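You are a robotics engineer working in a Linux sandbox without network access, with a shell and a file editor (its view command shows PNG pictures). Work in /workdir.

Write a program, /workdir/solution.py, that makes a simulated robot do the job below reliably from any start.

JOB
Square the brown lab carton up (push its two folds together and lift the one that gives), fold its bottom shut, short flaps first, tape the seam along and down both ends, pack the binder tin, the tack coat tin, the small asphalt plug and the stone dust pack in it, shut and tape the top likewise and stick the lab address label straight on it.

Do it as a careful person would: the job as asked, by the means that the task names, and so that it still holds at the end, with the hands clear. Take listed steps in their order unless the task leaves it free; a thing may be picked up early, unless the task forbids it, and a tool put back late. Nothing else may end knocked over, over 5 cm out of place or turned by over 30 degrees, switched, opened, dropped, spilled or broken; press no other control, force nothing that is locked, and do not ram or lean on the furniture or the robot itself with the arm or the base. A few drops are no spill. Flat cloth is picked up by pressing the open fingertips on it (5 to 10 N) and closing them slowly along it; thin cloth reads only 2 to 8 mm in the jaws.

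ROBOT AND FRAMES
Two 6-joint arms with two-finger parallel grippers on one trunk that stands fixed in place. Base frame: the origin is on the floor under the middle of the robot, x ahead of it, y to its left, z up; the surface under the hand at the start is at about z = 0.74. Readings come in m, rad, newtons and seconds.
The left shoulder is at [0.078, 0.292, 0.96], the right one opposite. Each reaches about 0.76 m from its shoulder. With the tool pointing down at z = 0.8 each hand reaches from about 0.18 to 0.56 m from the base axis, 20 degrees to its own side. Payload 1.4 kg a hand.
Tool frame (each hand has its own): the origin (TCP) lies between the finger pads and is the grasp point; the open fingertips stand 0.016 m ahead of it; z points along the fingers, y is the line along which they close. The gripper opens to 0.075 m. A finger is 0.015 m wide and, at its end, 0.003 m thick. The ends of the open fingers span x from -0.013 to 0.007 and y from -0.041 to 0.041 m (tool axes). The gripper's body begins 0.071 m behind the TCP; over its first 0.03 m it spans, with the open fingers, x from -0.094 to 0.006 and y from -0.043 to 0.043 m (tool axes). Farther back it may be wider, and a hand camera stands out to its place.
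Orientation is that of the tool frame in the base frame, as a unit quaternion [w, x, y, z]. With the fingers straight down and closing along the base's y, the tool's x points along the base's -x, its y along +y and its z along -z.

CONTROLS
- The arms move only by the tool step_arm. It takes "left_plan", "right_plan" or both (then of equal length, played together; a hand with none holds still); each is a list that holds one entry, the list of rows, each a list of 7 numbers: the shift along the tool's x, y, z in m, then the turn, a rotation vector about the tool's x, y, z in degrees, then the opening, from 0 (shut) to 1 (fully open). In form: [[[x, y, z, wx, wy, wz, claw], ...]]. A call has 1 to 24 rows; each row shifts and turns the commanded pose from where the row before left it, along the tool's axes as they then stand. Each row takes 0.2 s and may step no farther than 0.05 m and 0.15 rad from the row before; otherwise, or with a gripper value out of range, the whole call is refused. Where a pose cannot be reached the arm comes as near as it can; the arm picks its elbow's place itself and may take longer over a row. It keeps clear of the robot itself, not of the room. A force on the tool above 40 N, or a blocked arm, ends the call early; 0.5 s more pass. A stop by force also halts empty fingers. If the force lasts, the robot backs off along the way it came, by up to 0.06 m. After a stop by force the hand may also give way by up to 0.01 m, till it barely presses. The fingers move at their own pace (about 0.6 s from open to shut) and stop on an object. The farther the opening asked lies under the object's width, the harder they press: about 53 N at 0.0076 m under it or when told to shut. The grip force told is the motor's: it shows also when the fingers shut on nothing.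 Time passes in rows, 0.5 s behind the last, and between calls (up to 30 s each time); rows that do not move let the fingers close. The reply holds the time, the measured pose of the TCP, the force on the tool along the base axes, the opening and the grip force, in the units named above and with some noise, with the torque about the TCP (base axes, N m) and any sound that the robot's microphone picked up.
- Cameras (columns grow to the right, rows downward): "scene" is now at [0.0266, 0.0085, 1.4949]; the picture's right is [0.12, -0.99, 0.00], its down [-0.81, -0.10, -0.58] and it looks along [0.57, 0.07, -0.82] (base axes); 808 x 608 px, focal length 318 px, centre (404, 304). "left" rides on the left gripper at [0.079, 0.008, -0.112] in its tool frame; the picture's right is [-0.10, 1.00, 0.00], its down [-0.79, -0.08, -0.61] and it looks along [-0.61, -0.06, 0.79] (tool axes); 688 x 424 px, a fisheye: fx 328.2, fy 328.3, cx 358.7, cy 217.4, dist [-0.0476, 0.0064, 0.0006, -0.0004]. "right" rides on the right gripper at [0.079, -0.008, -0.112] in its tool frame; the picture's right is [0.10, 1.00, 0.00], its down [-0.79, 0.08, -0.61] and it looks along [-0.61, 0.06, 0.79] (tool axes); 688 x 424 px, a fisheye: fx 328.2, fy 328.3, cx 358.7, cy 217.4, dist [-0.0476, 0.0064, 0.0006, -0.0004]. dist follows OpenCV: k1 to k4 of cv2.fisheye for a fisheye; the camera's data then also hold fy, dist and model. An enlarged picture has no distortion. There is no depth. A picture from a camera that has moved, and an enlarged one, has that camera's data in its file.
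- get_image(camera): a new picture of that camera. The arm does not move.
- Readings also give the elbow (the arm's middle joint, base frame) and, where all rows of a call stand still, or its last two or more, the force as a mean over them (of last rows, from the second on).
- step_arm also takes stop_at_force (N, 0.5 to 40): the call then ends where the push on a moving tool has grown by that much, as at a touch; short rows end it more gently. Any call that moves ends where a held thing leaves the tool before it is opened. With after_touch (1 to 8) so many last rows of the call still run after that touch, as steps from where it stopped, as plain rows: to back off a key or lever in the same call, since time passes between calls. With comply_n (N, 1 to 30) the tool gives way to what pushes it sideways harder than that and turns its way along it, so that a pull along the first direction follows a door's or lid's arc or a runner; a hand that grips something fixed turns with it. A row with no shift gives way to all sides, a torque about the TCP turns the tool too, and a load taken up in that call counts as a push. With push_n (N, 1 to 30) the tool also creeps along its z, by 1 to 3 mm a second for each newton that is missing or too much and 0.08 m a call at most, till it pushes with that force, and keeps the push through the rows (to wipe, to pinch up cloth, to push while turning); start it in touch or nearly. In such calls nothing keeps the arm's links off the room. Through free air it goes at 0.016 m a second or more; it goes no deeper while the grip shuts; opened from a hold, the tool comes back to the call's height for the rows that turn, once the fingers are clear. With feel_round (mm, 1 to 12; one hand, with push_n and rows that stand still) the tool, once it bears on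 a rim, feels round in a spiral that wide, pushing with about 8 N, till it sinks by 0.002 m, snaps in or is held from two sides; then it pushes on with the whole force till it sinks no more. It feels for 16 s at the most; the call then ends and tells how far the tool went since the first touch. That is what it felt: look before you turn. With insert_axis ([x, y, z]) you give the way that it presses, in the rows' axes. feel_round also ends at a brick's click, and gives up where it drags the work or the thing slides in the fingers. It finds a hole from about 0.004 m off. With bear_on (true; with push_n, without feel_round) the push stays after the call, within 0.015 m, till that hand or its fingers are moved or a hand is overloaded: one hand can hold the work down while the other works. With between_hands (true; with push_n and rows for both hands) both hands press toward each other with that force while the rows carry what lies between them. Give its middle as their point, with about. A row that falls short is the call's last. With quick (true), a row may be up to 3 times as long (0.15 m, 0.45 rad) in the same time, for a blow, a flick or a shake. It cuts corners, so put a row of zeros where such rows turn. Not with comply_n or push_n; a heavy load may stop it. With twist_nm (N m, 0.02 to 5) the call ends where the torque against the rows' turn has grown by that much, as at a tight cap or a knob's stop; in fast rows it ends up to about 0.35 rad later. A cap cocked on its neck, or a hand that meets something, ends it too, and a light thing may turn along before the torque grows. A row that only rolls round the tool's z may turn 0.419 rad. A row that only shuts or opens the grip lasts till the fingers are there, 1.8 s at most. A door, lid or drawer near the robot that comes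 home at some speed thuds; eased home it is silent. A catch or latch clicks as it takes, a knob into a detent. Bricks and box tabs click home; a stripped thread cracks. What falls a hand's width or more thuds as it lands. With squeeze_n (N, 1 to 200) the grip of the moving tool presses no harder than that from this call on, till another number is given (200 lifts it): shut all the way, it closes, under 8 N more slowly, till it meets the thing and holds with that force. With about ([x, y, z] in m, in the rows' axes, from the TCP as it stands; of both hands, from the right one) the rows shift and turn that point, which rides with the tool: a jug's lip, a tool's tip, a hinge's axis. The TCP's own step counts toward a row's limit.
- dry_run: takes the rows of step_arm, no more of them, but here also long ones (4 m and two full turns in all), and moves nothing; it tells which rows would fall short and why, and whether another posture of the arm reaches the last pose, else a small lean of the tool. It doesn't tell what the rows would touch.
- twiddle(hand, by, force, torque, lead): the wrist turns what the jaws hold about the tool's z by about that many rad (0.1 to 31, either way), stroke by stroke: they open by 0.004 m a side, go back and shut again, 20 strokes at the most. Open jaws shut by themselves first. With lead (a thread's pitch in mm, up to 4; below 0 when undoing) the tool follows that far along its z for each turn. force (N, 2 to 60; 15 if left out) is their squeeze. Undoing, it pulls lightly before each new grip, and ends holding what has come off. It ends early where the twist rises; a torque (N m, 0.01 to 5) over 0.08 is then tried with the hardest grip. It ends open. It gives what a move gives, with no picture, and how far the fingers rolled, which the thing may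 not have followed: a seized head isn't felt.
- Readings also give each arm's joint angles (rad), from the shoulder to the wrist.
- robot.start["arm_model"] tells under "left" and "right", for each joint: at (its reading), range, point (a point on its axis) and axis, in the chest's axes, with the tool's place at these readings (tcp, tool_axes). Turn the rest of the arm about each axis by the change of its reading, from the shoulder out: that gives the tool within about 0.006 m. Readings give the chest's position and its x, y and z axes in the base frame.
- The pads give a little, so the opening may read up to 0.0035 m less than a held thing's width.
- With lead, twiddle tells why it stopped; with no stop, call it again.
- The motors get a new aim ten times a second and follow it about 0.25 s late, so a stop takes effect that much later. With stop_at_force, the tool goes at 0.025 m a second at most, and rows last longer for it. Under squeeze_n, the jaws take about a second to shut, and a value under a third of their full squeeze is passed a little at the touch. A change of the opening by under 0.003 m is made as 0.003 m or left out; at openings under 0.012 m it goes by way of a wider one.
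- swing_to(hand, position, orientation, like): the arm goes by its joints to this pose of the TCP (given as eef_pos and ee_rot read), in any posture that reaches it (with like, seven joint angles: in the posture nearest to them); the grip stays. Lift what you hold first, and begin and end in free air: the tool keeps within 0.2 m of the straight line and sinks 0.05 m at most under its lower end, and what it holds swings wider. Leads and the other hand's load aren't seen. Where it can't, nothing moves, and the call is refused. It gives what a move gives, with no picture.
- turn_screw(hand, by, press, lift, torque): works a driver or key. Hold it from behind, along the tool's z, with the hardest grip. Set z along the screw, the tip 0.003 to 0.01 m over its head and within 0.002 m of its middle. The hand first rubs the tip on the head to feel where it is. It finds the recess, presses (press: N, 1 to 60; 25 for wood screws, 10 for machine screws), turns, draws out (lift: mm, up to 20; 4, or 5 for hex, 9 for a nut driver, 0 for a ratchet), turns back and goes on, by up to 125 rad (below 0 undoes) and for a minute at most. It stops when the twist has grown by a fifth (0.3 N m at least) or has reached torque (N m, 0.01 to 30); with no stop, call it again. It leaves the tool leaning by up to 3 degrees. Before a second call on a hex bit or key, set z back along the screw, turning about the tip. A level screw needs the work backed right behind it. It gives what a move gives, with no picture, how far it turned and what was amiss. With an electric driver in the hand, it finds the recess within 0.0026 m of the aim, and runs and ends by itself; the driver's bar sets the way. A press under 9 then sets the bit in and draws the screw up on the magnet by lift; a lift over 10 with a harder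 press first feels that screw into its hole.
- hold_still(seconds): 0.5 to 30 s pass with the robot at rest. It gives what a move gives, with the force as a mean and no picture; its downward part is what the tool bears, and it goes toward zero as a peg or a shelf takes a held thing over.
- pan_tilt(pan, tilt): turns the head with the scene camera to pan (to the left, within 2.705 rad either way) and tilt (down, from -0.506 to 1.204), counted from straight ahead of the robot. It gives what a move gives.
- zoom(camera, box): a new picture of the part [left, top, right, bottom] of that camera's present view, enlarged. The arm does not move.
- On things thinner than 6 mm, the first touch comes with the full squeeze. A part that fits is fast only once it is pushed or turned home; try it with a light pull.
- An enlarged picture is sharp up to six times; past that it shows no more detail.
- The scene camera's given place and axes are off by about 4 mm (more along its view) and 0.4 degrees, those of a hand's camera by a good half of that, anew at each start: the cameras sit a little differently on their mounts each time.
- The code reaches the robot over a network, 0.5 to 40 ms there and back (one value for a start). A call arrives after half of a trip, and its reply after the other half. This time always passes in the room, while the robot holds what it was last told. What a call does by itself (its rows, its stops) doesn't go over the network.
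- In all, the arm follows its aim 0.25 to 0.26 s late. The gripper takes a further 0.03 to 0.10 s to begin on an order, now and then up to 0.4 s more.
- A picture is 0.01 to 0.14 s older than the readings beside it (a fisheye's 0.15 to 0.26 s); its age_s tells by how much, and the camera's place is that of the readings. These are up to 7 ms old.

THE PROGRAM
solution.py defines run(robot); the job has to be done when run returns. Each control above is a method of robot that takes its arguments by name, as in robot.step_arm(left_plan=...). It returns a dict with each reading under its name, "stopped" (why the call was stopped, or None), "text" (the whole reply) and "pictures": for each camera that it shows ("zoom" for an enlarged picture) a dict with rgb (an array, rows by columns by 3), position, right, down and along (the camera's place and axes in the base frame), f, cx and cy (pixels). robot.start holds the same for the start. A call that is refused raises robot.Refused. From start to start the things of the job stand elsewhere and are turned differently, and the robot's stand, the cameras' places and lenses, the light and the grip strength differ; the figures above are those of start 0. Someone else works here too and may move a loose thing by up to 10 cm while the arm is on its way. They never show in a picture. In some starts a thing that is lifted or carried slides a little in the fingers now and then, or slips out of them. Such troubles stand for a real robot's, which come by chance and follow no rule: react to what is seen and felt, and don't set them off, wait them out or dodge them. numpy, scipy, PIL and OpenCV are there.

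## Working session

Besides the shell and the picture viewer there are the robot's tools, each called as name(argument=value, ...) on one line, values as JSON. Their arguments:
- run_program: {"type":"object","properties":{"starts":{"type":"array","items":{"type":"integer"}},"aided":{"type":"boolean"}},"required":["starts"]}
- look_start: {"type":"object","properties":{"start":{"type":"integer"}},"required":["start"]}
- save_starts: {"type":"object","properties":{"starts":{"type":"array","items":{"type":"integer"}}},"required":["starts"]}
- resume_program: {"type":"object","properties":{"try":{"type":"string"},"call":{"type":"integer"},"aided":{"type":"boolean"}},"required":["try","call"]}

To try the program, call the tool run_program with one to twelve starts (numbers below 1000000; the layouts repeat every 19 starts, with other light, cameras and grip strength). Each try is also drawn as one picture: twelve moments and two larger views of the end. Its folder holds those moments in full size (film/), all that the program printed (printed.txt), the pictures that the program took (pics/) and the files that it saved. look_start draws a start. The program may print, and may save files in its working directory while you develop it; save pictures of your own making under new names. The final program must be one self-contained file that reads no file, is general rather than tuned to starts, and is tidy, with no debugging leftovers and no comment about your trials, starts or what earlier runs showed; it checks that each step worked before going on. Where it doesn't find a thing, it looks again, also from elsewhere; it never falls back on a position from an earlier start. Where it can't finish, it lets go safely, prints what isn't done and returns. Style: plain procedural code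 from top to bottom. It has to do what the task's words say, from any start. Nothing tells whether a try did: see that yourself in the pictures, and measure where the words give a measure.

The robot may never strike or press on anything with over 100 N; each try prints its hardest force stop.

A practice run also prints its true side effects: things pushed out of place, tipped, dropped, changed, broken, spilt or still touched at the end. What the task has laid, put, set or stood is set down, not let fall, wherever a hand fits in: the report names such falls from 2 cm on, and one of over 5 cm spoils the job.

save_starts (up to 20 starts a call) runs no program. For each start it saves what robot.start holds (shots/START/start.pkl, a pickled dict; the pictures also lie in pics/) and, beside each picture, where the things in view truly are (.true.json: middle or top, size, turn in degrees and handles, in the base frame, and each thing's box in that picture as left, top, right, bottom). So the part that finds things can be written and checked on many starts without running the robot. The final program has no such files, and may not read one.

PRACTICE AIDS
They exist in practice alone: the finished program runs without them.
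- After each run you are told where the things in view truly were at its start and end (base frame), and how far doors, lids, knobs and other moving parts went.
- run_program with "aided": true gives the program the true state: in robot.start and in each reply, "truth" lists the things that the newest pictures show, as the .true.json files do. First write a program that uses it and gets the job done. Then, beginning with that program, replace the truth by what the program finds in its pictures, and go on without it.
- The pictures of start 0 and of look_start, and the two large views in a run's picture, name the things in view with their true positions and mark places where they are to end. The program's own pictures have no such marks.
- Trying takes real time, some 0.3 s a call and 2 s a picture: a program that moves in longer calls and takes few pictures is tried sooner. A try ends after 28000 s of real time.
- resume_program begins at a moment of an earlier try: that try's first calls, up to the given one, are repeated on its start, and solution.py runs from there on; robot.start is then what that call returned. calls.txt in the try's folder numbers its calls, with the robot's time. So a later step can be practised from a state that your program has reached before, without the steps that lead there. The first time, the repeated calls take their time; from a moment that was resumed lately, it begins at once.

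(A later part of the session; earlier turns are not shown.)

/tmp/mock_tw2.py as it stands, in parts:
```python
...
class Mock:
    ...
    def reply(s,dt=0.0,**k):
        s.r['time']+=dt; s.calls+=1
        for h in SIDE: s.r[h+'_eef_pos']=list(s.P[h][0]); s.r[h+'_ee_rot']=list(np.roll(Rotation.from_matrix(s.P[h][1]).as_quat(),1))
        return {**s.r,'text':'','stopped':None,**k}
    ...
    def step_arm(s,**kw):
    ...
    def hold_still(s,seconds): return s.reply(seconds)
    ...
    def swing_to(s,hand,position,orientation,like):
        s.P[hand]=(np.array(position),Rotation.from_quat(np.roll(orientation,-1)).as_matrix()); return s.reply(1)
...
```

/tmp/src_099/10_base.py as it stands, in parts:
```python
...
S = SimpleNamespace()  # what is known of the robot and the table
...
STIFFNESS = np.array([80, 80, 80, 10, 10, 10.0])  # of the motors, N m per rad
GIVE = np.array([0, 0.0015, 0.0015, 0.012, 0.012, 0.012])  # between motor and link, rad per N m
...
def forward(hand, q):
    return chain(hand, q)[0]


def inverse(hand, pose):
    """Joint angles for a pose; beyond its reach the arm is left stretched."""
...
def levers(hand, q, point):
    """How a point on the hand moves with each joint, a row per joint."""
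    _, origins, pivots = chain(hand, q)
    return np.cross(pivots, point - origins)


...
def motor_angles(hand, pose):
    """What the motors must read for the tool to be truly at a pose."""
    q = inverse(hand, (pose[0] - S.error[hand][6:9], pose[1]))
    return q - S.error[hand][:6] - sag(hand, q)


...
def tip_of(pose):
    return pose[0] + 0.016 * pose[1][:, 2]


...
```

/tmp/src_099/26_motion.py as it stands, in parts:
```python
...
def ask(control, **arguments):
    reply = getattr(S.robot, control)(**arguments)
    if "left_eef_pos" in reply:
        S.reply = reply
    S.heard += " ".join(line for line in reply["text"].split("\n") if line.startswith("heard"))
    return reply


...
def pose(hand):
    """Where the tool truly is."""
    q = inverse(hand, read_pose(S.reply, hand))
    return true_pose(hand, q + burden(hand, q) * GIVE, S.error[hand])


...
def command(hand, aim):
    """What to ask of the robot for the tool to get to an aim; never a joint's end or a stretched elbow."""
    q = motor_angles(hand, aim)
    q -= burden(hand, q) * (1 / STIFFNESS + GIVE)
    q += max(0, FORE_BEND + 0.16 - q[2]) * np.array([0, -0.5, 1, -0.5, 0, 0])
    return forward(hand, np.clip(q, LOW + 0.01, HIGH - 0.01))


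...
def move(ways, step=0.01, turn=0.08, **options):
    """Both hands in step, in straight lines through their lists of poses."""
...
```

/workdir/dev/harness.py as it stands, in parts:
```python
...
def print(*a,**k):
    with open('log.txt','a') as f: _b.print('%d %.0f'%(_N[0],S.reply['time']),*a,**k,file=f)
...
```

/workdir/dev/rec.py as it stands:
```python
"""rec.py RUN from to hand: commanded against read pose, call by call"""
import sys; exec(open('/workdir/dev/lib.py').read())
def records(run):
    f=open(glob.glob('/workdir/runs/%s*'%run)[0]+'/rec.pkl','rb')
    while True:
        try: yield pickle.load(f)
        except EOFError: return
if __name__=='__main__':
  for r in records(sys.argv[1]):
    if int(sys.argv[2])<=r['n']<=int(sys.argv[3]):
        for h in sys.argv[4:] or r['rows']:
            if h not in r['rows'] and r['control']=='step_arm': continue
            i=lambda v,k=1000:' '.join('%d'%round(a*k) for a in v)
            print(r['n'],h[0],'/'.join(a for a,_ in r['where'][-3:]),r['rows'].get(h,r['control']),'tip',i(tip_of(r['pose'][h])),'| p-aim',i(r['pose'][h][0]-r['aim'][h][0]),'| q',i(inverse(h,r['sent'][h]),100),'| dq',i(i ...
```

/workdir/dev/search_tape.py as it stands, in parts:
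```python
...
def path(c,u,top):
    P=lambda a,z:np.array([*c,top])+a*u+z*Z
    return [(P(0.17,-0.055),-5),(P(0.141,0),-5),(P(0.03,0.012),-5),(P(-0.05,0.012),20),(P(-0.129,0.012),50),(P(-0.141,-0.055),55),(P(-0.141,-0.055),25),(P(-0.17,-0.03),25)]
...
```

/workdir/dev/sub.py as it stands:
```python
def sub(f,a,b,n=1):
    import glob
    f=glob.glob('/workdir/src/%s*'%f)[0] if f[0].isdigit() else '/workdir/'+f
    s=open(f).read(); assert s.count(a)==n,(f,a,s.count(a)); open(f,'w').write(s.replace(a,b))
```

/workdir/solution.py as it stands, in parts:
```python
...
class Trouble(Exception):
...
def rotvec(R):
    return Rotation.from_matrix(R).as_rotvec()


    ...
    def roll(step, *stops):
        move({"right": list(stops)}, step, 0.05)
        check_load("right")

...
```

```bash
cd /workdir; cat > /tmp/a.py <<'E'
import sys; sys.argv=['x']; exec(open('/workdir/dev/rec.py').read().split("if __name__")[0])
for r in records('103_start224'):
    if r['n'] in (636,637,638,639,640,641,642,643,678,679,680,681):
        h='left'
        i=lambda v,k=1000:' '.join('%d'%round(a*k) for a in v)
        print(r['n'],r['control'],list(r['rows'].items()),'tip',i(tip_of(r['pose'][h])),'| p-aim',i(r['pose'][h][0]-r['aim'][h][0]),'| dq',i(inverse(h,r['read'][h])-inverse(h,r['sent'][h]),100),'| F',i(r['force'][h],1), r['text'][-2:] if r['n'] in (640,) else '')
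E
python3 /tmp/a.py | cut -c1-400; sed -n 636,646p runs/103_start224/calls.txt | cut -c1-250; cat dev/harness.py | head -120
```

```text
636 step_arm [('left', 5)] tip 403 -78 846 | p-aim 29 -41 55 | dq 0 -8 -5 -10 -6 0 | F 2 -2 12 
637 step_arm [('left', 3)] tip 403 -79 845 | p-aim 33 -45 70 | dq 0 -10 -6 -9 -6 0 | F 1 0 18 
639 step_arm [('right', 24)] tip 403 -79 845 | p-aim 32 -45 70 | dq 0 -11 -6 -9 -6 0 | F 0 -2 17 
640 step_arm [('right', 17)] tip 405 -84 858 | p-aim 34 -50 83 | dq 0 -13 -7 -10 -8 0 | F -2 2 4 ['stops so far: 2', 'stopped in row 17 (right hand): the arm was blocked; the commanded pose is now the measured one']
641 swing_to [] tip 405 -86 866 | p-aim 1 -1 7 | dq 0 -1 0 0 0 0 | F 1 -1 1 
642 swing_to [] tip 406 -86 865 | p-aim 1 -1 7 | dq 0 -1 -1 1 0 0 | F 2 -1 3 
678 step_arm [('right', 24)] tip 403 -81 845 | p-aim 32 -45 70 | dq 0 -11 -6 -9 -6 0 | F 0 0 17 
679 step_arm [('right', 17)] tip 405 -86 858 | p-aim 34 -50 83 | dq 0 -12 -7 -9 -8 0 | F -2 1 3 
680 swing_to [] tip 406 -87 865 | p-aim 1 -1 6 | dq 0 -1 -1 1 -1 0 | F -3 3 1 
681 swing_to [] tip 406 -88 865 | p-aim 0 -1 7 | dq 0 -1 -1 1 0 0 | F 0 0 3 
636 1094.2 s step_arm
637 1095.3 s step_arm
638 1095.4 s zoom
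639 1101.2 s step_arm
640 1105.7 s step_arm
641 1106.4 s swing_to
642 1107.2 s swing_to
643 1107.2 s get_image
644 1109.6 s step_arm
645 1114.8 s step_arm
646 1115.5 s swing_to
import pickle as _pickle, time as _time, os as _os, sys as _sys, builtins as _b, traceback as _tb
np.set_printoptions(precision=3,suppress=True,linewidth=220)
_G=globals(); TRACE=_G.get('TRACE',()); RESUME=_G.get('RESUME'); LAST=_G.get('LAST',99); ONLY=_G.get('ONLY')
_N=[0]; _TRUTH={}
def print(*a,**k):
    with open('log.txt','a') as f: _b.print('%d %.0f'%(_N[0],S.reply['time']),*a,**k,file=f)
_solve=solve_errors
def solve_errors(reference,pictures):
    _pickle.dump((reference,pictures,S.things,S.overview,S.table,_TRUTH),open('calib.pkl','wb'))
    r=_solve(reference,pictures); print('solved',len(r[2]),(r[0]['scene']*1000).round(1),*[(np.degrees(r[0][h][:6]).round(1),(r[0][h][6:]*1000).round(0)) for h in SIDE])
    return r
_ask=ask
def ask(control,**kw):
    r=_ask(control,**kw); _N[0]+=1
    if control=='step_arm' and len(S.sent)==2 and not r.get('stopped'):
        for h in SIDE:
            if np.linalg.norm(S.aim[h][0]-PARK[h][0])<0.005 and h+'_plan' in kw and len(kw[h+'_plan'][0])<24 and np.linalg.norm(d:=read_pose(r,h)[0]-S.sent[h][0])>0.012: print('  !! drift',h,(d*1000).round())
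    if 'left_eef_pos' in r and len(S.sent)==2:
        with open('rec.pkl','ab') as f: _pickle.dump(dict(n=_N[0],control=control,rows={h:len(kw[h+'_plan'][0]) for h in SIDE if h+'_plan' in kw},where=[(f.name,f.lineno) for f in _tb.extract_stack() if f.name not in('ask','play','run','attempt','<module>')][-5:],
            sent=dict(S.sent),aim=dict(S.aim),pose={h:pose(h) for h in SIDE},read={h:read_pose(r,h) for h in SIDE},force={h:r[h+'_force'] for h in SIDE},width={h:width(h) for h in SIDE},
            text=[l for l in r['text'].split('\n') if not l.startswith(('left_','right_','time','chest','head pan'))],truth=r.get('truth')),f)
    for t in r.get('truth') or []: _TRUTH[t['name']]=dict(t,n=_N[0])
    h=[l for l in r['text'].split('\n') if l.startswith('heard')]
    if any('thud' in l for l in h): print('  !!',*h)
    if r.get('stopped') and 'stop_at_force' not in kw: print('  !! stopped',r['stopped'])
    return r
def _t(n,age=3):
    t=_TRUTH.get(n); return t if t and t['n']>=_N[0]-age else None
def _g(p):
    """truth -> the program's frame"""
    p=np.array(p,float); a,d=getattr(S,'gauge',(0,np.zeros(2))); return rot(Z,a)@p+[*d,0]
_find=find_things
def find_things():
    _find(); P=[(th.at,_TRUTH[_NAME.get(n,n)]['centre'][:2]) for n,th in S.things.items() if n in LOOKS and _NAME.get(n,n) in _TRUTH]
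    if len(P)>2:
        A,B=np.array(P).transpose(1,0,2); a,b=A-A.mean(0),B-B.mean(0); ang=np.degrees(np.arctan2((b[:,0]*a[:,1]-b[:,1]*a[:,0]).sum(),(a*b).sum()))
        S.gauge=(ang,A.mean(0)-rot(Z,ang)[:2,:2]@B.mean(0)); print('  gauge %.2f'%ang,((A.mean(0)-B.mean(0))*1000).round(1),[((x-_g([*y,0])[:2])*1000).round().tolist() for x,y in P])
def _carton():
    g=lambda n:_t(('brown lab carton '+n).strip()); l,r,f,b=g('left wall'),g('right wall'),g(''),g('back wall'); s=''; c=yaw=None
    if l and r:
        l,r=np.array(l['centre']),np.array(r['centre']); c=(l+r)/2; yaw=heading(r-l)
    elif f and b: c=(np.array(f['centre'])+b['centre'])/2; yaw=f['yaw']
    elif f and (l or r):
        w=l or r; yaw=f['yaw']; c=np.array(w['centre'])+(1 if l else -1)*0.127*toward(yaw)
    a=lambda n:'%.0f'%g(n)['now'] if g(n) else '-'
    s='wall %s bot %s top %s'%(a('left wall') if g('left wall') else a('right wall'),*[','.join(a(f'{n} {e} flap') for n in('left','right','back','front')) for e in('bottom','top')])
    if l is not None and r is not None: s='L%s R%s '%(_g(l),_g(r))*('carry_carton' in FINE)+s
    return (None,None,s) if c is None else (_g(c),yaw+getattr(S,'gauge',[0])[0],s)
_NAME={'gun':'red tape gun','label':'lab address label','feeder':'label feeder'}
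def _err(name,th):
    t=_t(_NAME.get(name,name))
    if not t or not th: return '%s %s'%(name,None if not th else th.at.round(3))
    return '%s err %s %s'%(name,((th.at-_g(t['centre'])[:2])*1000).round(1),'%.1f'%((th.yaw-t['yaw']-90*(name=='label')+90)%180-90) if name in('gun','label',PACK) else '')
_match=match; _M=[None]; _MS=[]
def match(*a,**k):
    _M[0]=_match(*a,**k); _MS.append(_M[0]); return _M[0]
_see=see_carton
def see_carton(*a,**k):
    try: th=_see(*a,**k)
    except Trouble: print('  see_carton failed',max(_MS[-max(1,len(a)):],key=lambda m:m.score),_carton()); raise
    c,yaw,s=_carton()
    print('  carton',th.stance,th.at.round(3),'%.1f fold %.1f'%(th.yaw,th.fold),'share %.2f'%max(_MS[-max(1,len(a)):],key=lambda m:m.score).share,*(('err',((th.at-c[:2])*1000).round(1),'%.1f'%((th.yaw-yaw+90)%180-90)) if c is not None else ()),s); return th
_refine=refine
def refine(name,picture,guess):
    th=_refine(name,picture,guess)
    if picture.camera!='scene': _pickle.dump((name,changed(picture,rgb=cv2.imencode('.png',picture.rgb)[1]),guess,_state(),{k:v for k,v in S.reply.items() if k!='pictures'},_t(_NAME.get(name,name))),open('spot%d.pkl'%_N[0],'wb'))
    if picture is not S.overview: print('  seen',picture.camera,_err(name,th),'share %.2f vis %.2f'%(_M[0].share,_M[0].visible))
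    return th
_regauge=regauge_gun
def regauge_gun(*a,**k):
    g=S.held['right'].grasp
    _regauge(*a,**k); h=S.held['right'].grasp; t=_t('red tape gun',1)
    print('  regauge',(g[1].T@(h[0]-g[0])*1000).round(1),'%.1f'%np.degrees(rotvec(g[1].T@h[1])[1]),t and 't%s'%t['tilt'],S.heard[-25:])
_taped=taped
def taped(picture,*a):
    ok=_taped(picture,*a); print('  taped',picture.camera,ok)
    cv2.imwrite('tail_%04d_%s_%s.png'%(_N[0],picture.camera,ok),aimed(picture,(a[0]+a[1])/2,0.14,200).rgb[...,::-1].astype(np.uint8)); return ok
_choose=choose
def brief(o):
    if isinstance(o,SimpleNamespace): return '(%.2f %.2f %.0f)'%(*o.at[:2],o.yaw)
    if isinstance(o,np.ndarray): return str(o.round(3)) if o.ndim==1 else 'z'+str(o[:,2].round(2))
    if isinstance(o,(tuple,list)): return '['+' '.join(map(brief,o))+']'
    return str(o)
def choose(options,measure,what,*a):
    o=_choose(options,measure,what,*a); print('  choose',what,brief(o),'%.0f'%(1000*min(measure(o)))); return o
_play=play
FINE=_G.get('FINE',{})
def play(paths,**k):
    fine=[FINE[f.name] for f in _tb.extract_stack() if f.name in FINE]; n=max(map(len,paths.values()))
    if fine and n>fine[0] and not any(f.name in('travel','park') for f in _tb.extract_stack()):
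        for i in range(0,n,fine[0]): play({h:p[i:i+fine[0]] or p[-1:] for h,p in paths.items()},**k)
        return
    try: r=_play(paths,**k)
    except Trouble:
        print('  !! at',[(f.name,f.lineno) for f in _tb.extract_stack()][-4:-1],*[(h,tip(h),S.reply[h+'_force']) for h in SIDE]); ask('get_image',camera='scene'); raise
    st=[f for f in _tb.extract_stack() if f.name in TRACE]
    if st and not any(f.name in('travel','park') for f in _tb.extract_stack()):
        if _G.get('ZOOM'): cv2.imwrite('z%04d.png'%_N[0],close_up(np.array(_G['ZOOM'][:3]),_G['ZOOM'][3]).rgb[...,::-1])
        else: ask('get_image',camera='scene')
        c,yaw,s=_carton(); o=''
        for h in paths:
            p,R=pose(h); o+=' %s tip %s off %s F %s w %.3f'%(h[0],tip(h),((p-S.aim[h][0])*1000).round(0),np.round(S.reply[h+'_force']),width(h))
            if st[-1].name=='carry_carton': o=o[:o.rindex(' off')]+' y%.0f F%.0f'%(R[1,1]*100,S.reply[h+'_force'][1])
            if S.held[h] and (t:=_t(_NAME.get(S.held[h].name,S.held[h].name))): o+=' %s %s y%s t%s'%(S.held[h].name[:3],_g(t['centre']),t['yaw'],t['tilt'])
        if 'label' in st[-1].name and (t:=_t('lab address label',1)): s='lab %s y%.1f t%s %s'%(_g(t['centre']),t['yaw']+S.gauge[0],t['tilt'],t['foot_top_z'])
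        print('   ',st[-1].name[:6],st[-1].lineno,o,'|',None if c is None else c.round(3),None if yaw is None else round(yaw,1),s,S.heard[-30:].replace('heard: ',''))
    return r
def _tails(tag):
    park(); see_carton(); centre,u,v=frame(); pics={}
    for hand,side in SIDE.items():
        target=centre-side*LONG/2*u+0.02*Z
        stop=next(viewpoints(hand,target,unit(-side*u+0.8*Z-0.3*v),0.2,0.3),None)
        if stop: travel({hand:stop}); wait(0.5); pics[hand]=aimed(photo(hand),target,0.12,300); cv2.imwrite('tail_%s_%s.png'%(tag,hand),pics[hand].rgb[...,::-1].astype(np.uint8))
    _pickle.dump((pics,S.things['carton']),open('tail_%s.pkl'%tag,'wb')); park()
def _state(): return {k:v for k,v in vars(S).items() if k not in('robot','reply')}
def run(robot):
    first=0
    global RESUME
    if isinstance(RESUME,list):
        def _when(r):
```

```bash
cd /workdir; sed -n 120,175p dev/harness.py | cut -c1-260; cat src/10_base.py > /tmp/exp.py; cat >> /tmp/exp.py <<'E'
def run(robot):
    def show(tag, r):
        p = np.array(r['right_eef_pos']); print(tag, p.round(3), np.round(r['right_joint angles'], 2), '|', r['stopped'])
    def swing(q):
        p, R = forward('right', np.array(q))
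        r = robot.swing_to(hand='right', position=p.tolist(), like=list(last[0]['right_joint angles']), orientation=np.roll(Rotation.from_matrix(R).as_quat(), 1).tolist())
        last[0] = r; show('swing', r); return r
    last = [robot.start]
    zero = lambda c, n: [[[0, 0, 0, 0, 0, 0, c]] * n]
    def do(tag, **k):
        try:
            r = robot.step_arm(**k); last[0] = r; show(tag, r)
        except robot.Refused as e: print(tag, 'refused', e)
    for q in ([0.19, -0.71, 2.21, -0.22, -0.18, -0.08], [0, 0.3, 1.2, -0.22, 0, -0.08]):
        print('posture', q)
        swing(q); show('hold', robot.hold_still(seconds=1))
        do('left only', left_plan=[[[0, 0, -0.005, 0, 0, 0, 1], [0, 0, 0.005, 0, 0, 0, 1]]])
        swing(q); do('right still 24', right_plan=zero(0, 24))
        swing(q); do('right still 1', right_plan=zero(0, 1))
        wiggle = lambda n, d: [[[d * (1 if k < n / 2 else -1), 0, 0, 0, 0, 0, 0] for k in range(n)]]
        swing(q); do('right slow', right_plan=wiggle(24, 0.004))
        swing(q); do('right fast', right_plan=wiggle(4, 0.02))
        swing(q); do('right quick', right_plan=wiggle(4, 0.02), quick=True)
        swing(q); do('right stop_at_force', right_plan=wiggle(6, 0.004), stop_at_force=40)
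        swing(q); do('right comply', right_plan=wiggle(6, 0.004), comply_n=30)
        swing(q); do('right twist', right_plan=wiggle(6, 0.004), twist_nm=5)
        swing(q); do('both', right_plan=wiggle(6, 0.004), left_plan=zero(1, 6))
        swing(q); do('slow then still', right_plan=[wiggle(6, 0.004)[0] + zero(0, 3)[0]])
E
cp solution.py /tmp/solution_dev103.py; cp /tmp/exp.py solution.py
```

```text
        def _when(r):
            n=_pickle.load(open('/workdir/runs/%s/ckpt%d.pkl'%r,'rb'))['calls']
            return next(float(l.split()[1]) for l in open('/workdir/runs/%s/calls.txt'%r[0]) if l.split()[0]==str(n))
        RESUME=min(RESUME,key=lambda r:abs(_when(r)-robot.start['time']))
    if RESUME:
        vars(S).update(_pickle.load(open('/workdir/runs/%s/ckpt%d.pkl'%RESUME,'rb'))); S.robot,S.reply=robot,robot.start; first=RESUME[1]; _N[0]=S.calls
    else: begin(robot)
    steps=list(enumerate(STEPS))[first:LAST+1] if not ONLY else [(n,STEPS[n] if isinstance(n,int) else n) for n in ONLY if not isinstance(n,int) or n>=first]
    for k,(number,(what,step,*arguments)) in enumerate(steps):
        number=number if isinstance(number,int) else 50+k
        S.calls=_N[0]; _pickle.dump(_state(),open('ckpt%d.pkl'%number,'wb')); print('== step',number,what,'cpu %.0f'%_time.process_time())
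        try: ok=attempt(_G[step.__name__] if not isinstance(step,str) else _G[step],*arguments)
        except Exception: print(_tb.format_exc()); _b.print('CRASH in',what); return
        if ok and what.startswith('tape') and _G.get('TAILS'):
            try: _tails(what.split()[-1])
            except Exception: print(_tb.format_exc())
        if not ok: print('FAILED',what); _b.print('FAILED',what); return
    S.calls=_N[0]; _pickle.dump(_state(),open('ckpt%d.pkl'%(number+1),'wb')); print('== end')
    park(); ask('get_image',camera='scene'); print(_carton())
```

resume_program(try="103_start224", call=290)

```text
start 224: the program ran to its end; ended at 570 s after 46 calls; force stops 0; side effects: lc gun is still touched; picture: runs/104_start224/film.png
truly, at the start (base frame, m): binder tin middle [0.568, 0.136, 0.758], turned -117.0 degrees; brown lab carton inside top [0.327, 0.138, 0.828], turned -97.0 degrees; tack coat tin middle [0.683, -0.219, 0.758], turned -133.0 degrees; small asphalt plug middle [0.639, -0.422, 0.759], turned 140.0 degrees; stone dust pack middle [0.604, 0.483, 0.757], turned 136.0 degrees; lab address label middle [0.438, 0.444, 0.815], turned -106.0 degrees; brown lab carton back bottom flap middle [0.258, -0.025, 0.752], turned to 0.0 degrees (shut 90.0, open 0.0); brown lab carton back wall middle [0.351, -0.036, 0.752], turned to 178.0 degrees (shut 90.0, open 0.0); brown lab carton back top flap middle [0.444, -0.047, 0.752], turned to 0.0 degrees (shut 90.0, open 0.0); brown lab carton left bottom flap middle [0.286, 0.183, 0.749], turned to 0.0 degrees (shut 90.0, open 0.0); brown lab carton left wall middle [0.376, 0.173, 0.749], turned to 2.0 degrees (shut 90.0, open 0.0); brown lab carton front bottom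 flap middle [0.278, 0.144, 0.742], turned to 0.0 degrees (shut 90.0, open 0.0); red tape gun middle [0.37, -0.275, 0.769], turned 10.0 degrees; brown lab carton left top flap middle [0.465, 0.162, 0.749], turned to 0.0 degrees (shut 90.0, open 0.0); brown lab carton front top flap middle [0.464, 0.122, 0.742], turned to 0.0 degrees (shut 90.0, open 0.0); label feeder middle [0.463, 0.437, 0.777], turned -106.0 degrees
truly, at the end (base frame, m): brown lab carton middle [0.321, -0.148, 0.876], turned -90.0 degrees; binder tin middle [0.568, 0.136, 0.758], turned -117.0 degrees; brown lab carton inside top [0.408, -0.148, 0.921], turned -90.0 degrees; tack coat tin middle [0.683, -0.219, 0.758], turned -133.0 degrees; small asphalt plug middle [0.639, -0.422, 0.759], turned 140.0 degrees; stone dust pack middle [0.604, 0.483, 0.757], turned 136.0 degrees; lab address label middle [0.438, 0.444, 0.815], turned -106.0 degrees; red tape gun middle [0.669, -0.321, 1.125], turned 180.0 degrees; brown lab carton back bottom flap middle [0.452, -0.152, 0.927], turned to 90.1 degrees (shut 90.0, open 0.0); brown lab carton right bottom flap middle [0.409, -0.233, 0.923], turned to 90.9 degrees (shut 90.0, open 0.0); brown lab carton back wall middle [0.495, -0.152, 0.876], turned to 91.4 degrees (shut 90.0, open 0.0); label feeder middle [0.463, 0.437, 0.777], turned -106.0 degrees; brown lab carton right wall middle [0.408, -0.277, 0.876], turned to 88.6 degrees (shut 90.0, open 0.0); brown lab carton front bottom flap middle [0.365, -0.148, 0.927], turned to 90.3 degrees (shut 90.0, open 0.0); brown lab carton left bottom flap middle [0.408, -0.066, 0.922], turned to 91.9 degrees (shut 90.0, open 0.0)
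truly, parts that move: brown lab carton back bottom flap turns from 90 (shut) to 0 (open) degrees: 0 at the start, 0 to 90.3 on the way, 90.1 at the end; brown lab carton back wall turns from 90 (shut) to 0 (open) degrees: 178 at the start, 45 to 178 on the way, 91.4 at the end; brown lab carton back top flap turns from 90 (shut) to 0 (open) degrees: 0 at the start, 0 to 7.2 on the way, 0.6 at the end; brown lab carton left bottom flap turns from 90 (shut) to 0 (open) degrees: 0 at the start, 0 to 152.2 on the way, 91.9 at the end; brown lab carton left wall turns from 90 (shut) to 0 (open) degrees: 2 at the start, 2 to 135 on the way, 88.6 at the end; brown lab carton front bottom flap turns from 90 (shut) to 0 (open) degrees: 0 at the start, 0 to 90.4 on the way, 90.3 at the end; brown lab carton left top flap turns from 90 (shut) to 0 (open) degrees: 0 at the start, 0 to 2.7 on the way, 1 at the end; brown lab carton front top flap turns from 90 (shut) to 0 (open) degrees: 0 at the start, -4.9 to 1.1 on the way, 1.1 at the end
.    1.25 -0.15  1.58 -0.07] | None
hold [ 0.657 -0.302  1.252] [ 0.    0.34  0.    1.25 -0.14  1.58 -0.07] | None
left only [ 0.657 -0.302  1.252] [ 0.    0.34  0.    1.25 -0.14  1.58 -0.07] | None
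swing [ 0.657 -0.302  1.252] [ 0.    0.34  0.    1.25 -0.14  1.58 -0.07] | None
right still 24 [ 0.66  -0.302  1.211] [ 0.    0.36  0.    1.26 -0.05  1.58 -0.06] | stopped in row 24 (right hand): the arm was blocked; the commanded pose is now the measured one
swing [ 0.658 -0.303  1.25 ] [ 0.    0.34  0.    1.23 -0.12  1.57 -0.07] | None
right still 1 [ 0.66  -0.302  1.21 ] [ 0.    0.36  0.    1.24 -0.02  1.57 -0.07] | stopped in row 1 (right hand): the arm was blocked; the commanded pose is now the measured one
swing [ 0.658 -0.301  1.252] [ 0.    0.34  0.    1.23 -0.12  1.57 -0.07] | None
right slow [ 0.659 -0.304  1.217] [-0.    0.36  0.    1.24 -0.03  1.56 -0.06] | stopped in row 24 (right hand): the arm was blocked; the commanded pose is now the measured one
swing [ 0.658 -0.304  1.251] [-0.    0.34  0.    1.23 -0.11  1.57 -0.07] | None
right fast [ 0.656 -0.304  1.256] [-0.    0.34  0.    1.24 -0.13  1.57 -0.07] | None
swing [ 0.656 -0.304  1.256] [-0.    0.34  0.    1.24 -0.13  1.57 -0.07] | None
right quick [ 0.66  -0.304  1.212] [-0.    0.36  0.    1.25 -0.04  1.57 -0.06] | stopped in row 4 (right hand): the arm was blocked; the commanded pose is now the measured one
swing [ 0.658 -0.306  1.249] [-0.    0.35  0.    1.23 -0.11  1.57 -0.07] | None
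right stop_at_force [ 0.659 -0.305  1.214] [-0.    0.36  0.    1.24 -0.02  1.57 -0.06] | stopped in row 6 (right hand): the arm was blocked; the commanded pose is now the measured one
swing [ 0.658 -0.305  1.25 ] [-0.    0.34  0.    1.23 -0.11  1.57 -0.07] | None
right comply [ 0.656 -0.304  1.256] [-0.    0.34  0.    1.23 -0.12  1.57 -0.07] | None
swing [ 0.656 -0.304  1.256] [-0.    0.34  0.    1.23 -0.13  1.57 -0.07] | None
right twist [ 0.655 -0.304  1.257] [-0.    0.33  0.    1.23 -0.12  1.57 -0.07] | None
swing [ 0.655 -0.304  1.257] [-0.    0.33  0.    1.24 -0.12  1.57 -0.07] | None
both [ 0.658 -0.304  1.214] [-0.    0.35  0.    1.25 -0.03  1.57 -0.06] | stopped in row 6 (right hand): the arm was blocked; the commanded pose is now the measured one
swing [ 0.658 -0.304  1.25 ] [-0.    0.34  0.    1.23 -0.11  1.57 -0.07] | None
slow then still [ 0.66  -0.304  1.212] [-0.    0.36  0.    1.25 -0.03  1.57 -0.07] | stopped in row 9 (right hand): the arm was blocked; the commanded pose is now the measured one
```

```bash
cd /workdir; cut -c1-170 runs/104_start224/printed.txt | grep -v "^swing.*None" | head -16; grep -c "^swing.*None" runs/104_start224/printed.txt;  grep -c "^swing" runs/104_start224/printed.txt
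```

```text
posture [0.19, -0.71, 2.21, -0.22, -0.18, -0.08]
hold [ 0.397 -0.269  1.222] [ 0.19 -0.69  0.    2.23 -0.12  1.76 -0.08] | None
left only [ 0.397 -0.269  1.222] [ 0.19 -0.69  0.    2.23 -0.12  1.76 -0.08] | None
right still 24 [ 0.398 -0.268  1.184] [ 0.19 -0.68  0.    2.25 -0.02  1.76 -0.07] | stopped in row 24 (right hand): the arm was blocked; the commanded pose is now the mea
right still 1 [ 0.398 -0.268  1.181] [ 0.2  -0.68  0.    2.26 -0.02  1.76 -0.07] | stopped in row 1 (right hand): the arm was blocked; the commanded pose is now the measu
right slow [ 0.397 -0.269  1.219] [ 0.18 -0.69  0.    2.24 -0.13  1.74 -0.07] | None
right fast [ 0.398 -0.27   1.219] [ 0.18 -0.69  0.    2.24 -0.13  1.74 -0.06] | None
right quick [ 0.398 -0.269  1.219] [ 0.19 -0.68  0.    2.24 -0.13  1.75 -0.07] | None
right stop_at_force [ 0.397 -0.27   1.219] [ 0.18 -0.69  0.    2.24 -0.13  1.74 -0.07] | None
right comply [ 0.397 -0.269  1.219] [ 0.19 -0.69  0.    2.24 -0.13  1.74 -0.07] | None
right twist [ 0.397 -0.269  1.219] [ 0.19 -0.69  0.    2.24 -0.13  1.75 -0.07] | None
both [ 0.397 -0.269  1.219] [ 0.19 -0.69  0.    2.24 -0.13  1.74 -0.07] | None
slow then still [ 0.397 -0.269  1.22 ] [ 0.18 -0.69  0.    2.24 -0.13  1.74 -0.07] | None
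posture [0, 0.3, 1.2, -0.22, 0, -0.08]
hold [ 0.657 -0.302  1.252] [ 0.    0.34  0.    1.25 -0.14  1.58 -0.07] | None
left only [ 0.657 -0.302  1.252] [ 0.    0.34  0.    1.25 -0.14  1.58 -0.07] | None
22
22
```

```bash
cd /workdir; cat > /tmp/a.py <<'E'
import sys; sys.argv=['x']; exec(open('/workdir/dev/rec.py').read().split("if __name__")[0])
import os
out=[]
for d in sorted(glob.glob('/workdir/runs/103_*')):
    best={}
    for r in records(os.path.basename(d)):
        if r['control']!='step_arm': continue
        for h in r['rows']:
            w='/'.join(a for a,_ in r['where'][-3:])
            if 'travel' in w or r['rows'][h]==24 and 'fold' not in w: continue
            e=np.linalg.norm(r['pose'][h][0]-r['sent'][h][0]); a=np.linalg.norm(rotvec(r['pose'][h][1].T@r['sent'][h][1]))
            er=np.linalg.norm(r['read'][h][0]-r['sent'][h][0])
            st=any('stopped' in t for t in r['text'])
            if st: print('STOP',d[-3:],r['n'],h,w,'%.0f %.0f %.2f'%(e*1000,er*1000,a))
            else: out.append((e,er,a,d[-3:],r['n'],h,w))
for key in (0,2):
    for o in sorted(out,key=lambda o:-o[key])[:12]: print('%.0f %.0f %.3f'%(o[0]*1000,o[1]*1000,o[2]),*o[3:])
    print()
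E
cp /tmp/solution_dev103.py solution.py; python3 /tmp/a.py | cut -c1-200
```

```text
STOP 219 695 left _run_code/tape_seam/move 100 95 0.35
STOP 224 291 right tape_seam/roll/move 107 79 0.39
STOP 224 762 right tape_seam/roll/move 108 79 0.40
STOP 226 367 left put_down/lower/move 8 11 0.04
STOP 227 501 right take_item/lift/move 7 2 0.07
STOP 232 86 right move_gun/lift/move 13 8 0.03
89 86 0.292 219 665 left tape_seam/hold_long_flaps/move
89 84 0.315 219 778 left _run_code/tape_seam/move
88 86 0.314 219 281 left tape_seam/hold_long_flaps/move
87 87 0.316 236 698 left _run_code/tape_seam/move
87 90 0.303 224 244 left tape_seam/hold_long_flaps/move
87 90 0.273 224 676 left tape_seam/hold_long_flaps/move
87 90 0.276 224 637 left tape_seam/hold_long_flaps/move
86 89 0.271 224 715 left tape_seam/hold_long_flaps/move
86 87 0.318 236 301 left tape_seam/hold_long_flaps/move
86 91 0.308 225 255 left tape_seam/hold_long_flaps/move
85 86 0.295 236 668 left tape_seam/hold_long_flaps/move
85 90 0.275 225 625 left tape_seam/hold_long_flaps/move

71 66 0.406 219 609 left fold_flaps/fold_short_flaps/move
69 68 0.405 236 612 left fold_flaps/fold_short_flaps/move
63 68 0.391 226 555 left fold_flaps/fold_short_flaps/move
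65 59 0.390 219 221 left fold_flaps/fold_short_flaps/move
59 58 0.387 236 244 left fold_flaps/fold_short_flaps/move
63 64 0.387 227 617 left fold_flaps/fold_short_flaps/move
65 65 0.387 227 224 left fold_flaps/fold_short_flaps/move
64 67 0.384 224 581 left fold_flaps/fold_short_flaps/move
61 66 0.375 225 569 left fold_flaps/fold_short_flaps/move
55 60 0.373 226 197 left fold_flaps/fold_short_flaps/move
60 71 0.372 230 604 left fold_flaps/fold_short_flaps/move
58 60 0.367 224 188 left fold_flaps/fold_short_flaps/move
```

```bash
cd /workdir; cat > /tmp/a.py <<'E'
import sys; sys.argv=['x']; exec(open('/workdir/dev/rec.py').read().split("if __name__")[0])
import os
for d in sorted(glob.glob('/workdir/runs/103_*')):
    s=d[-3:]
    for r in records(os.path.basename(d)):
        if r['control']!='step_arm' or list(r['rows'])!=['left']: continue
        w='/'.join(a for a,_ in r['where'][-2:])
        if w=='tape_seam/move' and r['force']['left'][2]>4 or r['n']==695 and s=='219':
            h='left'; p=r['pose'][h]; q=inverse(h,p); F=-8.8*(Z-Y/4)
            bend=levers(h,q,tip_of(p))@F*(1/STIFFNESS+GIVE)
            print(s,r['n'],'uncapped %.0f'%(1000*np.linalg.norm(bend@levers(h,q,p[0]))),'p-aim %.0f'%(1000*np.linalg.norm(p[0]-r['aim'][h][0])),'p-sent %.0f %.2f'%(1000*np.linalg.norm(p[0]-r['sent'][h][0]),np.linalg.norm(rotvec(p[1].T@r['sent'][h][1]))),'read-sent %.0f %.2f'%(1000*np.linalg.norm(r['read'][h][0]-r['sent'][h][0]),np.linalg.norm(rotvec(r['read'][h][1].T@r['sent'][h][1]))),np.round(r['force'][h]))
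E
python3 /tmp/a.py | cut -c1-200; grep -h solved runs/103_start2{19,24,36}/log.txt | cut -c1-330
```

```text
218 285 uncapped 88 p-aim 80 p-sent 73 0.25 read-sent 82 0.27 [ 2. -5. 11.]
218 708 uncapped 92 p-aim 85 p-sent 78 0.25 read-sent 87 0.28 [-0. -2. 11.]
219 311 uncapped 88 p-aim 79 p-sent 83 0.32 read-sent 78 0.28 [-4.  2.  8.]
219 695 uncapped 99 p-aim 96 p-sent 100 0.35 read-sent 95 0.31 [ 0. -1. -1.]
219 778 uncapped 95 p-aim 85 p-sent 89 0.32 read-sent 84 0.27 [-0.  0.  9.]
222 308 uncapped 87 p-aim 78 p-sent 72 0.25 read-sent 80 0.27 [-2. -1.  9.]
222 686 uncapped 97 p-aim 87 p-sent 80 0.25 read-sent 89 0.28 [-1. -0.  9.]
223 323 uncapped 87 p-aim 77 p-sent 67 0.20 read-sent 80 0.26 [ 2. -2.  9.]
223 679 uncapped 95 p-aim 84 p-sent 72 0.19 read-sent 87 0.27 [ 2. -3. 10.]
224 274 uncapped 88 p-aim 81 p-sent 79 0.28 read-sent 82 0.28 [ 3. -5. 12.]
224 745 uncapped 93 p-aim 86 p-sent 85 0.29 read-sent 88 0.28 [ 0. -4. 11.]
225 285 uncapped 89 p-aim 82 p-sent 80 0.30 read-sent 84 0.29 [ 4. -5. 12.]
225 655 uncapped 96 p-aim 87 p-sent 84 0.27 read-sent 88 0.27 [-5.  4.  9.]
226 283 uncapped 87 p-aim 78 p-sent 72 0.25 read-sent 79 0.26 [ 2. -4. 11.]
226 663 uncapped 95 p-aim 86 p-sent 80 0.27 read-sent 87 0.27 [ 3. -6. 10.]
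227 314 uncapped 87 p-aim 78 p-sent 77 0.27 read-sent 78 0.26 [ 1. -3. 10.]
227 705 uncapped 94 p-aim 84 p-sent 83 0.27 read-sent 85 0.27 [-6.  3. 10.]
230 318 uncapped 87 p-aim 79 p-sent 69 0.24 read-sent 82 0.27 [ 2. -4. 10.]
230 692 uncapped 95 p-aim 86 p-sent 75 0.24 read-sent 88 0.27 [ 2. -3. 10.]
231 285 uncapped 88 p-aim 78 p-sent 75 0.26 read-sent 79 0.28 [-5.  3.  7.]
231 654 uncapped 95 p-aim 84 p-sent 81 0.25 read-sent 85 0.27 [-3.  1. 10.]
232 306 uncapped 88 p-aim 79 p-sent 70 0.24 read-sent 81 0.28 [ 5. -6. 11.]
232 696 uncapped 96 p-aim 87 p-sent 77 0.25 read-sent 89 0.28 [-0. -2.  9.]
236 331 uncapped 88 p-aim 79 p-sent 81 0.31 read-sent 79 0.27 [ 1. -4. 10.]
236 698 uncapped 97 p-aim 87 p-sent 87 0.32 read-sent 87 0.28 [ 3. -5. 10.]
61 62 solved 19 [ 3.1 -0.9  0.2  0.6  6.6 -0.5] (array([-0.4, -0.7, -0.4, -3.3,  1.8, -1.4]), array([-15.,   2.,  -0.,  -1.,   1.,   4.,   3.,  -1.,  -0.])) (array([ 0.5, -0.8, -0.4, -2.6, -1.4, -1.4]), array([-11.,   1.,   0.,  -2.,  -0.,   4.,   2.,  -2.,   0.]))
61 57 solved 18 [-0.5  0.2 -1.3  1.2  6.6  1.8] (array([-0.1, -0.7, -0. , -0.5,  0. ,  1.5]), array([-3.,  2., -0.,  2.,  2.,  2.,  1., -0., -1.])) (array([-0.6,  0.3, -0.9,  5.7,  0.1,  3.8]), array([10., -2.,  1.,  2., -0.,  4.,  3.,  1.,  1.]))
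62 62 solved 20 [ 2.1  1.1 -3.5 -2.3  6.7 -0.5] (array([ 0.2, -0.7,  0.1, -1.9,  0.2,  2.4]), array([-11.,  -2.,  -0.,   2.,   2.,  -2.,   4.,  -2.,  -1.])) (array([-0.2, -0.8, -0.1, -0.2,  0.4,  1.4]), array([-5., -1., -2.,  1., -1., -1.,  2., -1.,  1.]))
```

```bash
cd /workdir; rm -rf /tmp/src_103; cp -r src /tmp/src_103; grep -n "pushing(" src/*.py | cut -c1-170; cat > /tmp/e.py <<'E'
import sys; sys.path.insert(0,'/workdir/dev')
from sub import sub
sub('10','''    bend = levers(hand, q, point) @ force * (1 / STIFFNESS + GIVE)
    return forward(hand, q + bend * 0.1 / max(0.1, np.linalg.norm(bend @ levers(hand, q, pose[0]))))
''','''    bend = levers(hand, q, point) @ force * (1 / STIFFNESS + GIVE)
    way, bias = bend @ levers(hand, q, pose[0]), forward(hand, motor_angles(hand, pose))[0] - pose[0]
    far = np.linalg.norm(way) + 1e-9
    return forward(hand, q + bend * min(far, 0.1, 0.098 - bias @ way / far) / far)
''')
sub('26','''def anchor(hand, aim):
    """Rows are steps from the commanded pose, which a stop or a joint's end leaves unknown: set it anew."""
    S.aim[hand] = aim
    p, R = S.sent[hand] = command(hand, aim)
    with suppress(S.robot.Refused):
        ask("swing_to", hand=hand, position=p.tolist(), like=list(S.reply[hand + "_joint angles"]),
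            orientation=np.roll(Rotation.from_matrix(R).as_quat(), 1).tolist())
''','''def swing(hand, goal):
    with suppress(S.robot.Refused):
        ask("swing_to", hand=hand, position=goal[0].tolist(), like=list(S.reply[hand + "_joint angles"]),
            orientation=np.roll(Rotation.from_matrix(goal[1]).as_quat(), 1).tolist())


def anchor(hand, aim):
    """Rows are steps from the commanded pose, which a stop or a joint's end leaves unknown: set it anew."""
    S.aim[hand], S.sent[hand] = aim, command(hand, aim)
    swing(hand, S.sent[hand])
''')
sub('26','''    rows = {hand: [] for hand in paths}
''','''    rows, passed = {hand: [] for hand in paths}, []
''')
sub('26','''                p, R = q, Q
''','''                p, R = q, Q
                passed.append((q, Q))
''')
sub('26','''        if reply["stopped"] or short:
''','''        if list(paths) == ["right"] and drooped(reply, len(passed[k:k + 24])):
            aim = S.aim["left"]
            anchor("left", pose("left"))
            move({"left": [aim]})
            swing("right", passed[k:k + 24][-1])
        elif reply["stopped"] or short:
''')
sub('26','''def play(paths, **options):
''','''def drooped(reply, last_row):
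    """The gun's weight can bend the wrist so far that the end of a call counts as a block; both arms then go slack."""
    return S.held["right"] and f"row {last_row} (right hand): the arm was blocked;" in (reply["stopped"] or "")


def play(paths, **options):
''')
E
python3 /tmp/e.py; cat dev/build.sh; cat dev/mockall.sh
```

```text
src/10_base.py:199:def pushing(hand, pose, force, point=None):
src/65_squaring.py:85:    move({hand: [pushing(hand, poses[hand], SIDE[hand] * force * way - (hand == "left") * Z)] for hand in SIDE}, 0.008)
src/65_squaring.py:123:                "right": pushing("right", tip_at(point, tool(carton.yaw + 90)), -force * Z)}
src/70_turning.py:20:    return pushing(hand, tip_at(touch, R, cos(roll) * TIP_EDGE), force * inward, touch)
src/75_closing.py:19:            poses[hand] = pushing(hand, tip_at(touch, R, TIP_EDGE), -force * out, touch)
src/75_closing.py:47:            poses[hand] = pushing(hand, rest, force * (sin(slant) * inward - cos(slant) * Z), touch)
src/75_closing.py:87:    return pushing("right", (point - R @ roller_in_hand(), R), force, point)
src/75_closing.py:129:        move({"left": [pushing("left", moved(rest, height * Z), -force * Z)]}, 0.008)
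src/75_closing.py:168:        return pushing("left", tip_at(point, tool(heading(point - base("left")), 27, 103, style[2])), -force * (Z + u / 4))
src/80_packing.py:70:    move({hand: [pushing(hand, moved(start, share * level(way, 0)), -6 * Z) for share in (0, 0.5, 1.15)]}, 0.005)
src/85_label.py:124:        return pushing("right", tip_at(middle + along * u + up * Z, tool(heading(u) + 170, 25, 0)), -force * Z)
#!/bin/bash
# build.sh        -> self-contained solution.py
# build.sh dev X  -> the same with dev/harness.py appended (X = python lines to add)
cd /workdir; cat src/[0-9]*.py > solution.py
if [ "$1" = dev ]; then { echo; echo "$2"; cat dev/harness.py; } >> solution.py; fi
python3 -m py_compile solution.py && wc -l solution.py
#!/bin/bash
cd /workdir
(python3 dev/mock2.py $@ 0 1 2 3 4 5 6 7 8 > /tmp/m1.txt 2>&1 & python3 dev/mock2.py $@ 9 10 11 12 13 14 15 16 17 18 > /tmp/m2.txt 2>&1; wait); cat /tmp/m1.txt /tmp/m2.txt | grep -v '^  *File\|^     \|^$' | cut -c1-330
```

```bash
cd /workdir; cat > /tmp/a.py <<'E'
import sys; sys.argv=['x']; exec(open('/workdir/dev/rec.py').read().split("if __name__")[0])
import os, collections
M=collections.defaultdict(list)
for d in sorted(glob.glob('/workdir/runs/103_*')):
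    for r in records(os.path.basename(d)):
        if r['control']!='step_arm': continue
        names=[a for a,_ in r['where'] if a not in('move','_run_code','roll','shift','grip','settle')]
        if not names or names[-1] in('travel','park') or r['rows'][list(r['rows'])[0]]==24: continue
        for h in r['rows']:
            M[names[-1],h].append((np.linalg.norm(r['pose'][h][0]-r['aim'][h][0]),np.linalg.norm(r['pose'][h][0]-r['sent'][h][0])))
for k,v in M.items():
    v=np.array(v)*1000
    if v[:,0].max()>45: print(k,len(v),'p-aim max %.0f 90%% %.0f | p-sent max %.0f'%(v[:,0].max(),np.percentile(v[:,0],90),v[:,1].max()))
E
python3 /tmp/a.py; sed -n 1,60p src/70_turning.py
```

```text
('take', 'right') 723 p-aim max 89 90% 5 | p-sent max 80
('lower', 'right') 545 p-aim max 52 90% 7 | p-sent max 46
('drag_flat_carton', 'right') 78 p-aim max 52 90% 34 | p-sent max 41
('press_between', 'left') 178 p-aim max 57 90% 46 | p-sent max 58
('press_between', 'right') 178 p-aim max 63 90% 48 | p-sent max 68
('carry_carton', 'left') 328 p-aim max 61 90% 52 | p-sent max 68
('carry_carton', 'right') 328 p-aim max 48 90% 27 | p-sent max 48
('fold_long_flap', 'left') 144 p-aim max 82 90% 77 | p-sent max 83
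('fold_long_flap', 'right') 144 p-aim max 50 90% 45 | p-sent max 53
('hold_long_flaps', 'left') 108 p-aim max 89 90% 88 | p-sent max 89
('tape_seam', 'right') 338 p-aim max 97 90% 82 | p-sent max 108
('tape_seam', 'left') 74 p-aim max 96 90% 85 | p-sent max 100
# ---------------------------------------------------------------- carrying and turning the carton

TIP_EDGE = 0.007 * X  # the fingertips' edge on the camera's side
CLASP_FORCE = 11


def quartered(carton):
    """The carton after a quarter turn that takes its near side up."""
    if carton.stance != "lying":
        return changed(carton, stance="lying", upper=carton.lower, lower=carton.upper)
    return changed(carton, stance="upright" if carton.lower == SHUT else "on flaps")


def clasp(hand, hold, stop, out=0.0, force=0.0):
    """Open fingertips on an end wall at a stop of the carton's flight. They hold only if they lean less than 45."""
    (swing, lean, roll), (point, yaw, done) = hold, stop
    inward = SIDE[hand] * toward(yaw)
    R = leaning(inward, sin(swing - done) * toward(yaw + 90) - cos(swing - done) * Z, lean) @ rot(Z, roll)
    touch = point - inward * (LONG / 2 + BOARD + out)
    return pushing(hand, tip_at(touch, R, cos(roll) * TIP_EDGE), force * inward, touch)


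def flight(carton, target, turn, offset):
    """The carton's way just over the table: the point that the hands hold, the yaw and the turn so far."""
    centre, u, v = frame(carton)
    held = centre + offset[0] * v + offset[1] * Z
    profile = (np.vstack([corners(a) for a in shape("carton", carton)]) - held) @ np.column_stack([v, Z])
    end = carton_centre(target) + (offset[0] * cos(turn) + offset[1] * sin(turn)) * toward(target.yaw + 90)
    stops = []
    for share in np.linspace(0, 1, 19 if turn else 5):
        depth = (profile @ [sin(turn * share), -cos(turn * share)]).max()
        stops.append((level(held + (end - held) * share, TABLE + depth),
                      carton.yaw + (target.yaw - carton.yaw) * share, turn * share))
    return stops


def carry_carton(targets, turn=0):
    """Between both hands to the first of some places that has room, with a quarter turn if asked."""
    carton, others, here = S.things["carton"], obstacles(["carton"]), obstacles()
    rise = (0.025 if turn else 0.012) * Z
    holds = list(product((58, 50, 66, 42) if turn else (0, 15, -15, 30, -30, 45, -45), (35, 30, 38), (0, 180)))
    if not turn:
        offsets = [(0, 0)] if carton.stance == "on flaps" else [(0, 0.025), (0, 0.037)]
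    elif carton.stance == "lying":
        offsets = [(-0.022 * (carton.lower == SHUT), up) for up in (0.03, 0.04, 0.015)]
    else:
        offsets = [(0, 0), (-0.02, 0)]

    def best_hold(hand, target, offset):
        stops, there = flight(carton, target, turn, offset), obstacles(carton=target)

        def measures(hold):
            for stop, world in ((stops[0], here), (stops[-1], there)):
                yield room(hand, clasp(hand, hold, stop, 0.02), world, OPEN)
                yield room(hand, clasp(hand, hold, stop), others, OPEN)
                yield 0.4 * freedom(hand, clasp(hand, hold, stop, 0, CLASP_FORCE)) + 0.004
            yield from (room(hand, moved(clasp(hand, hold, stop), rise), others, OPEN) for stop in stops[1::4])
        return roomiest(holds, measures, 0.01)

    def measures(option):
```

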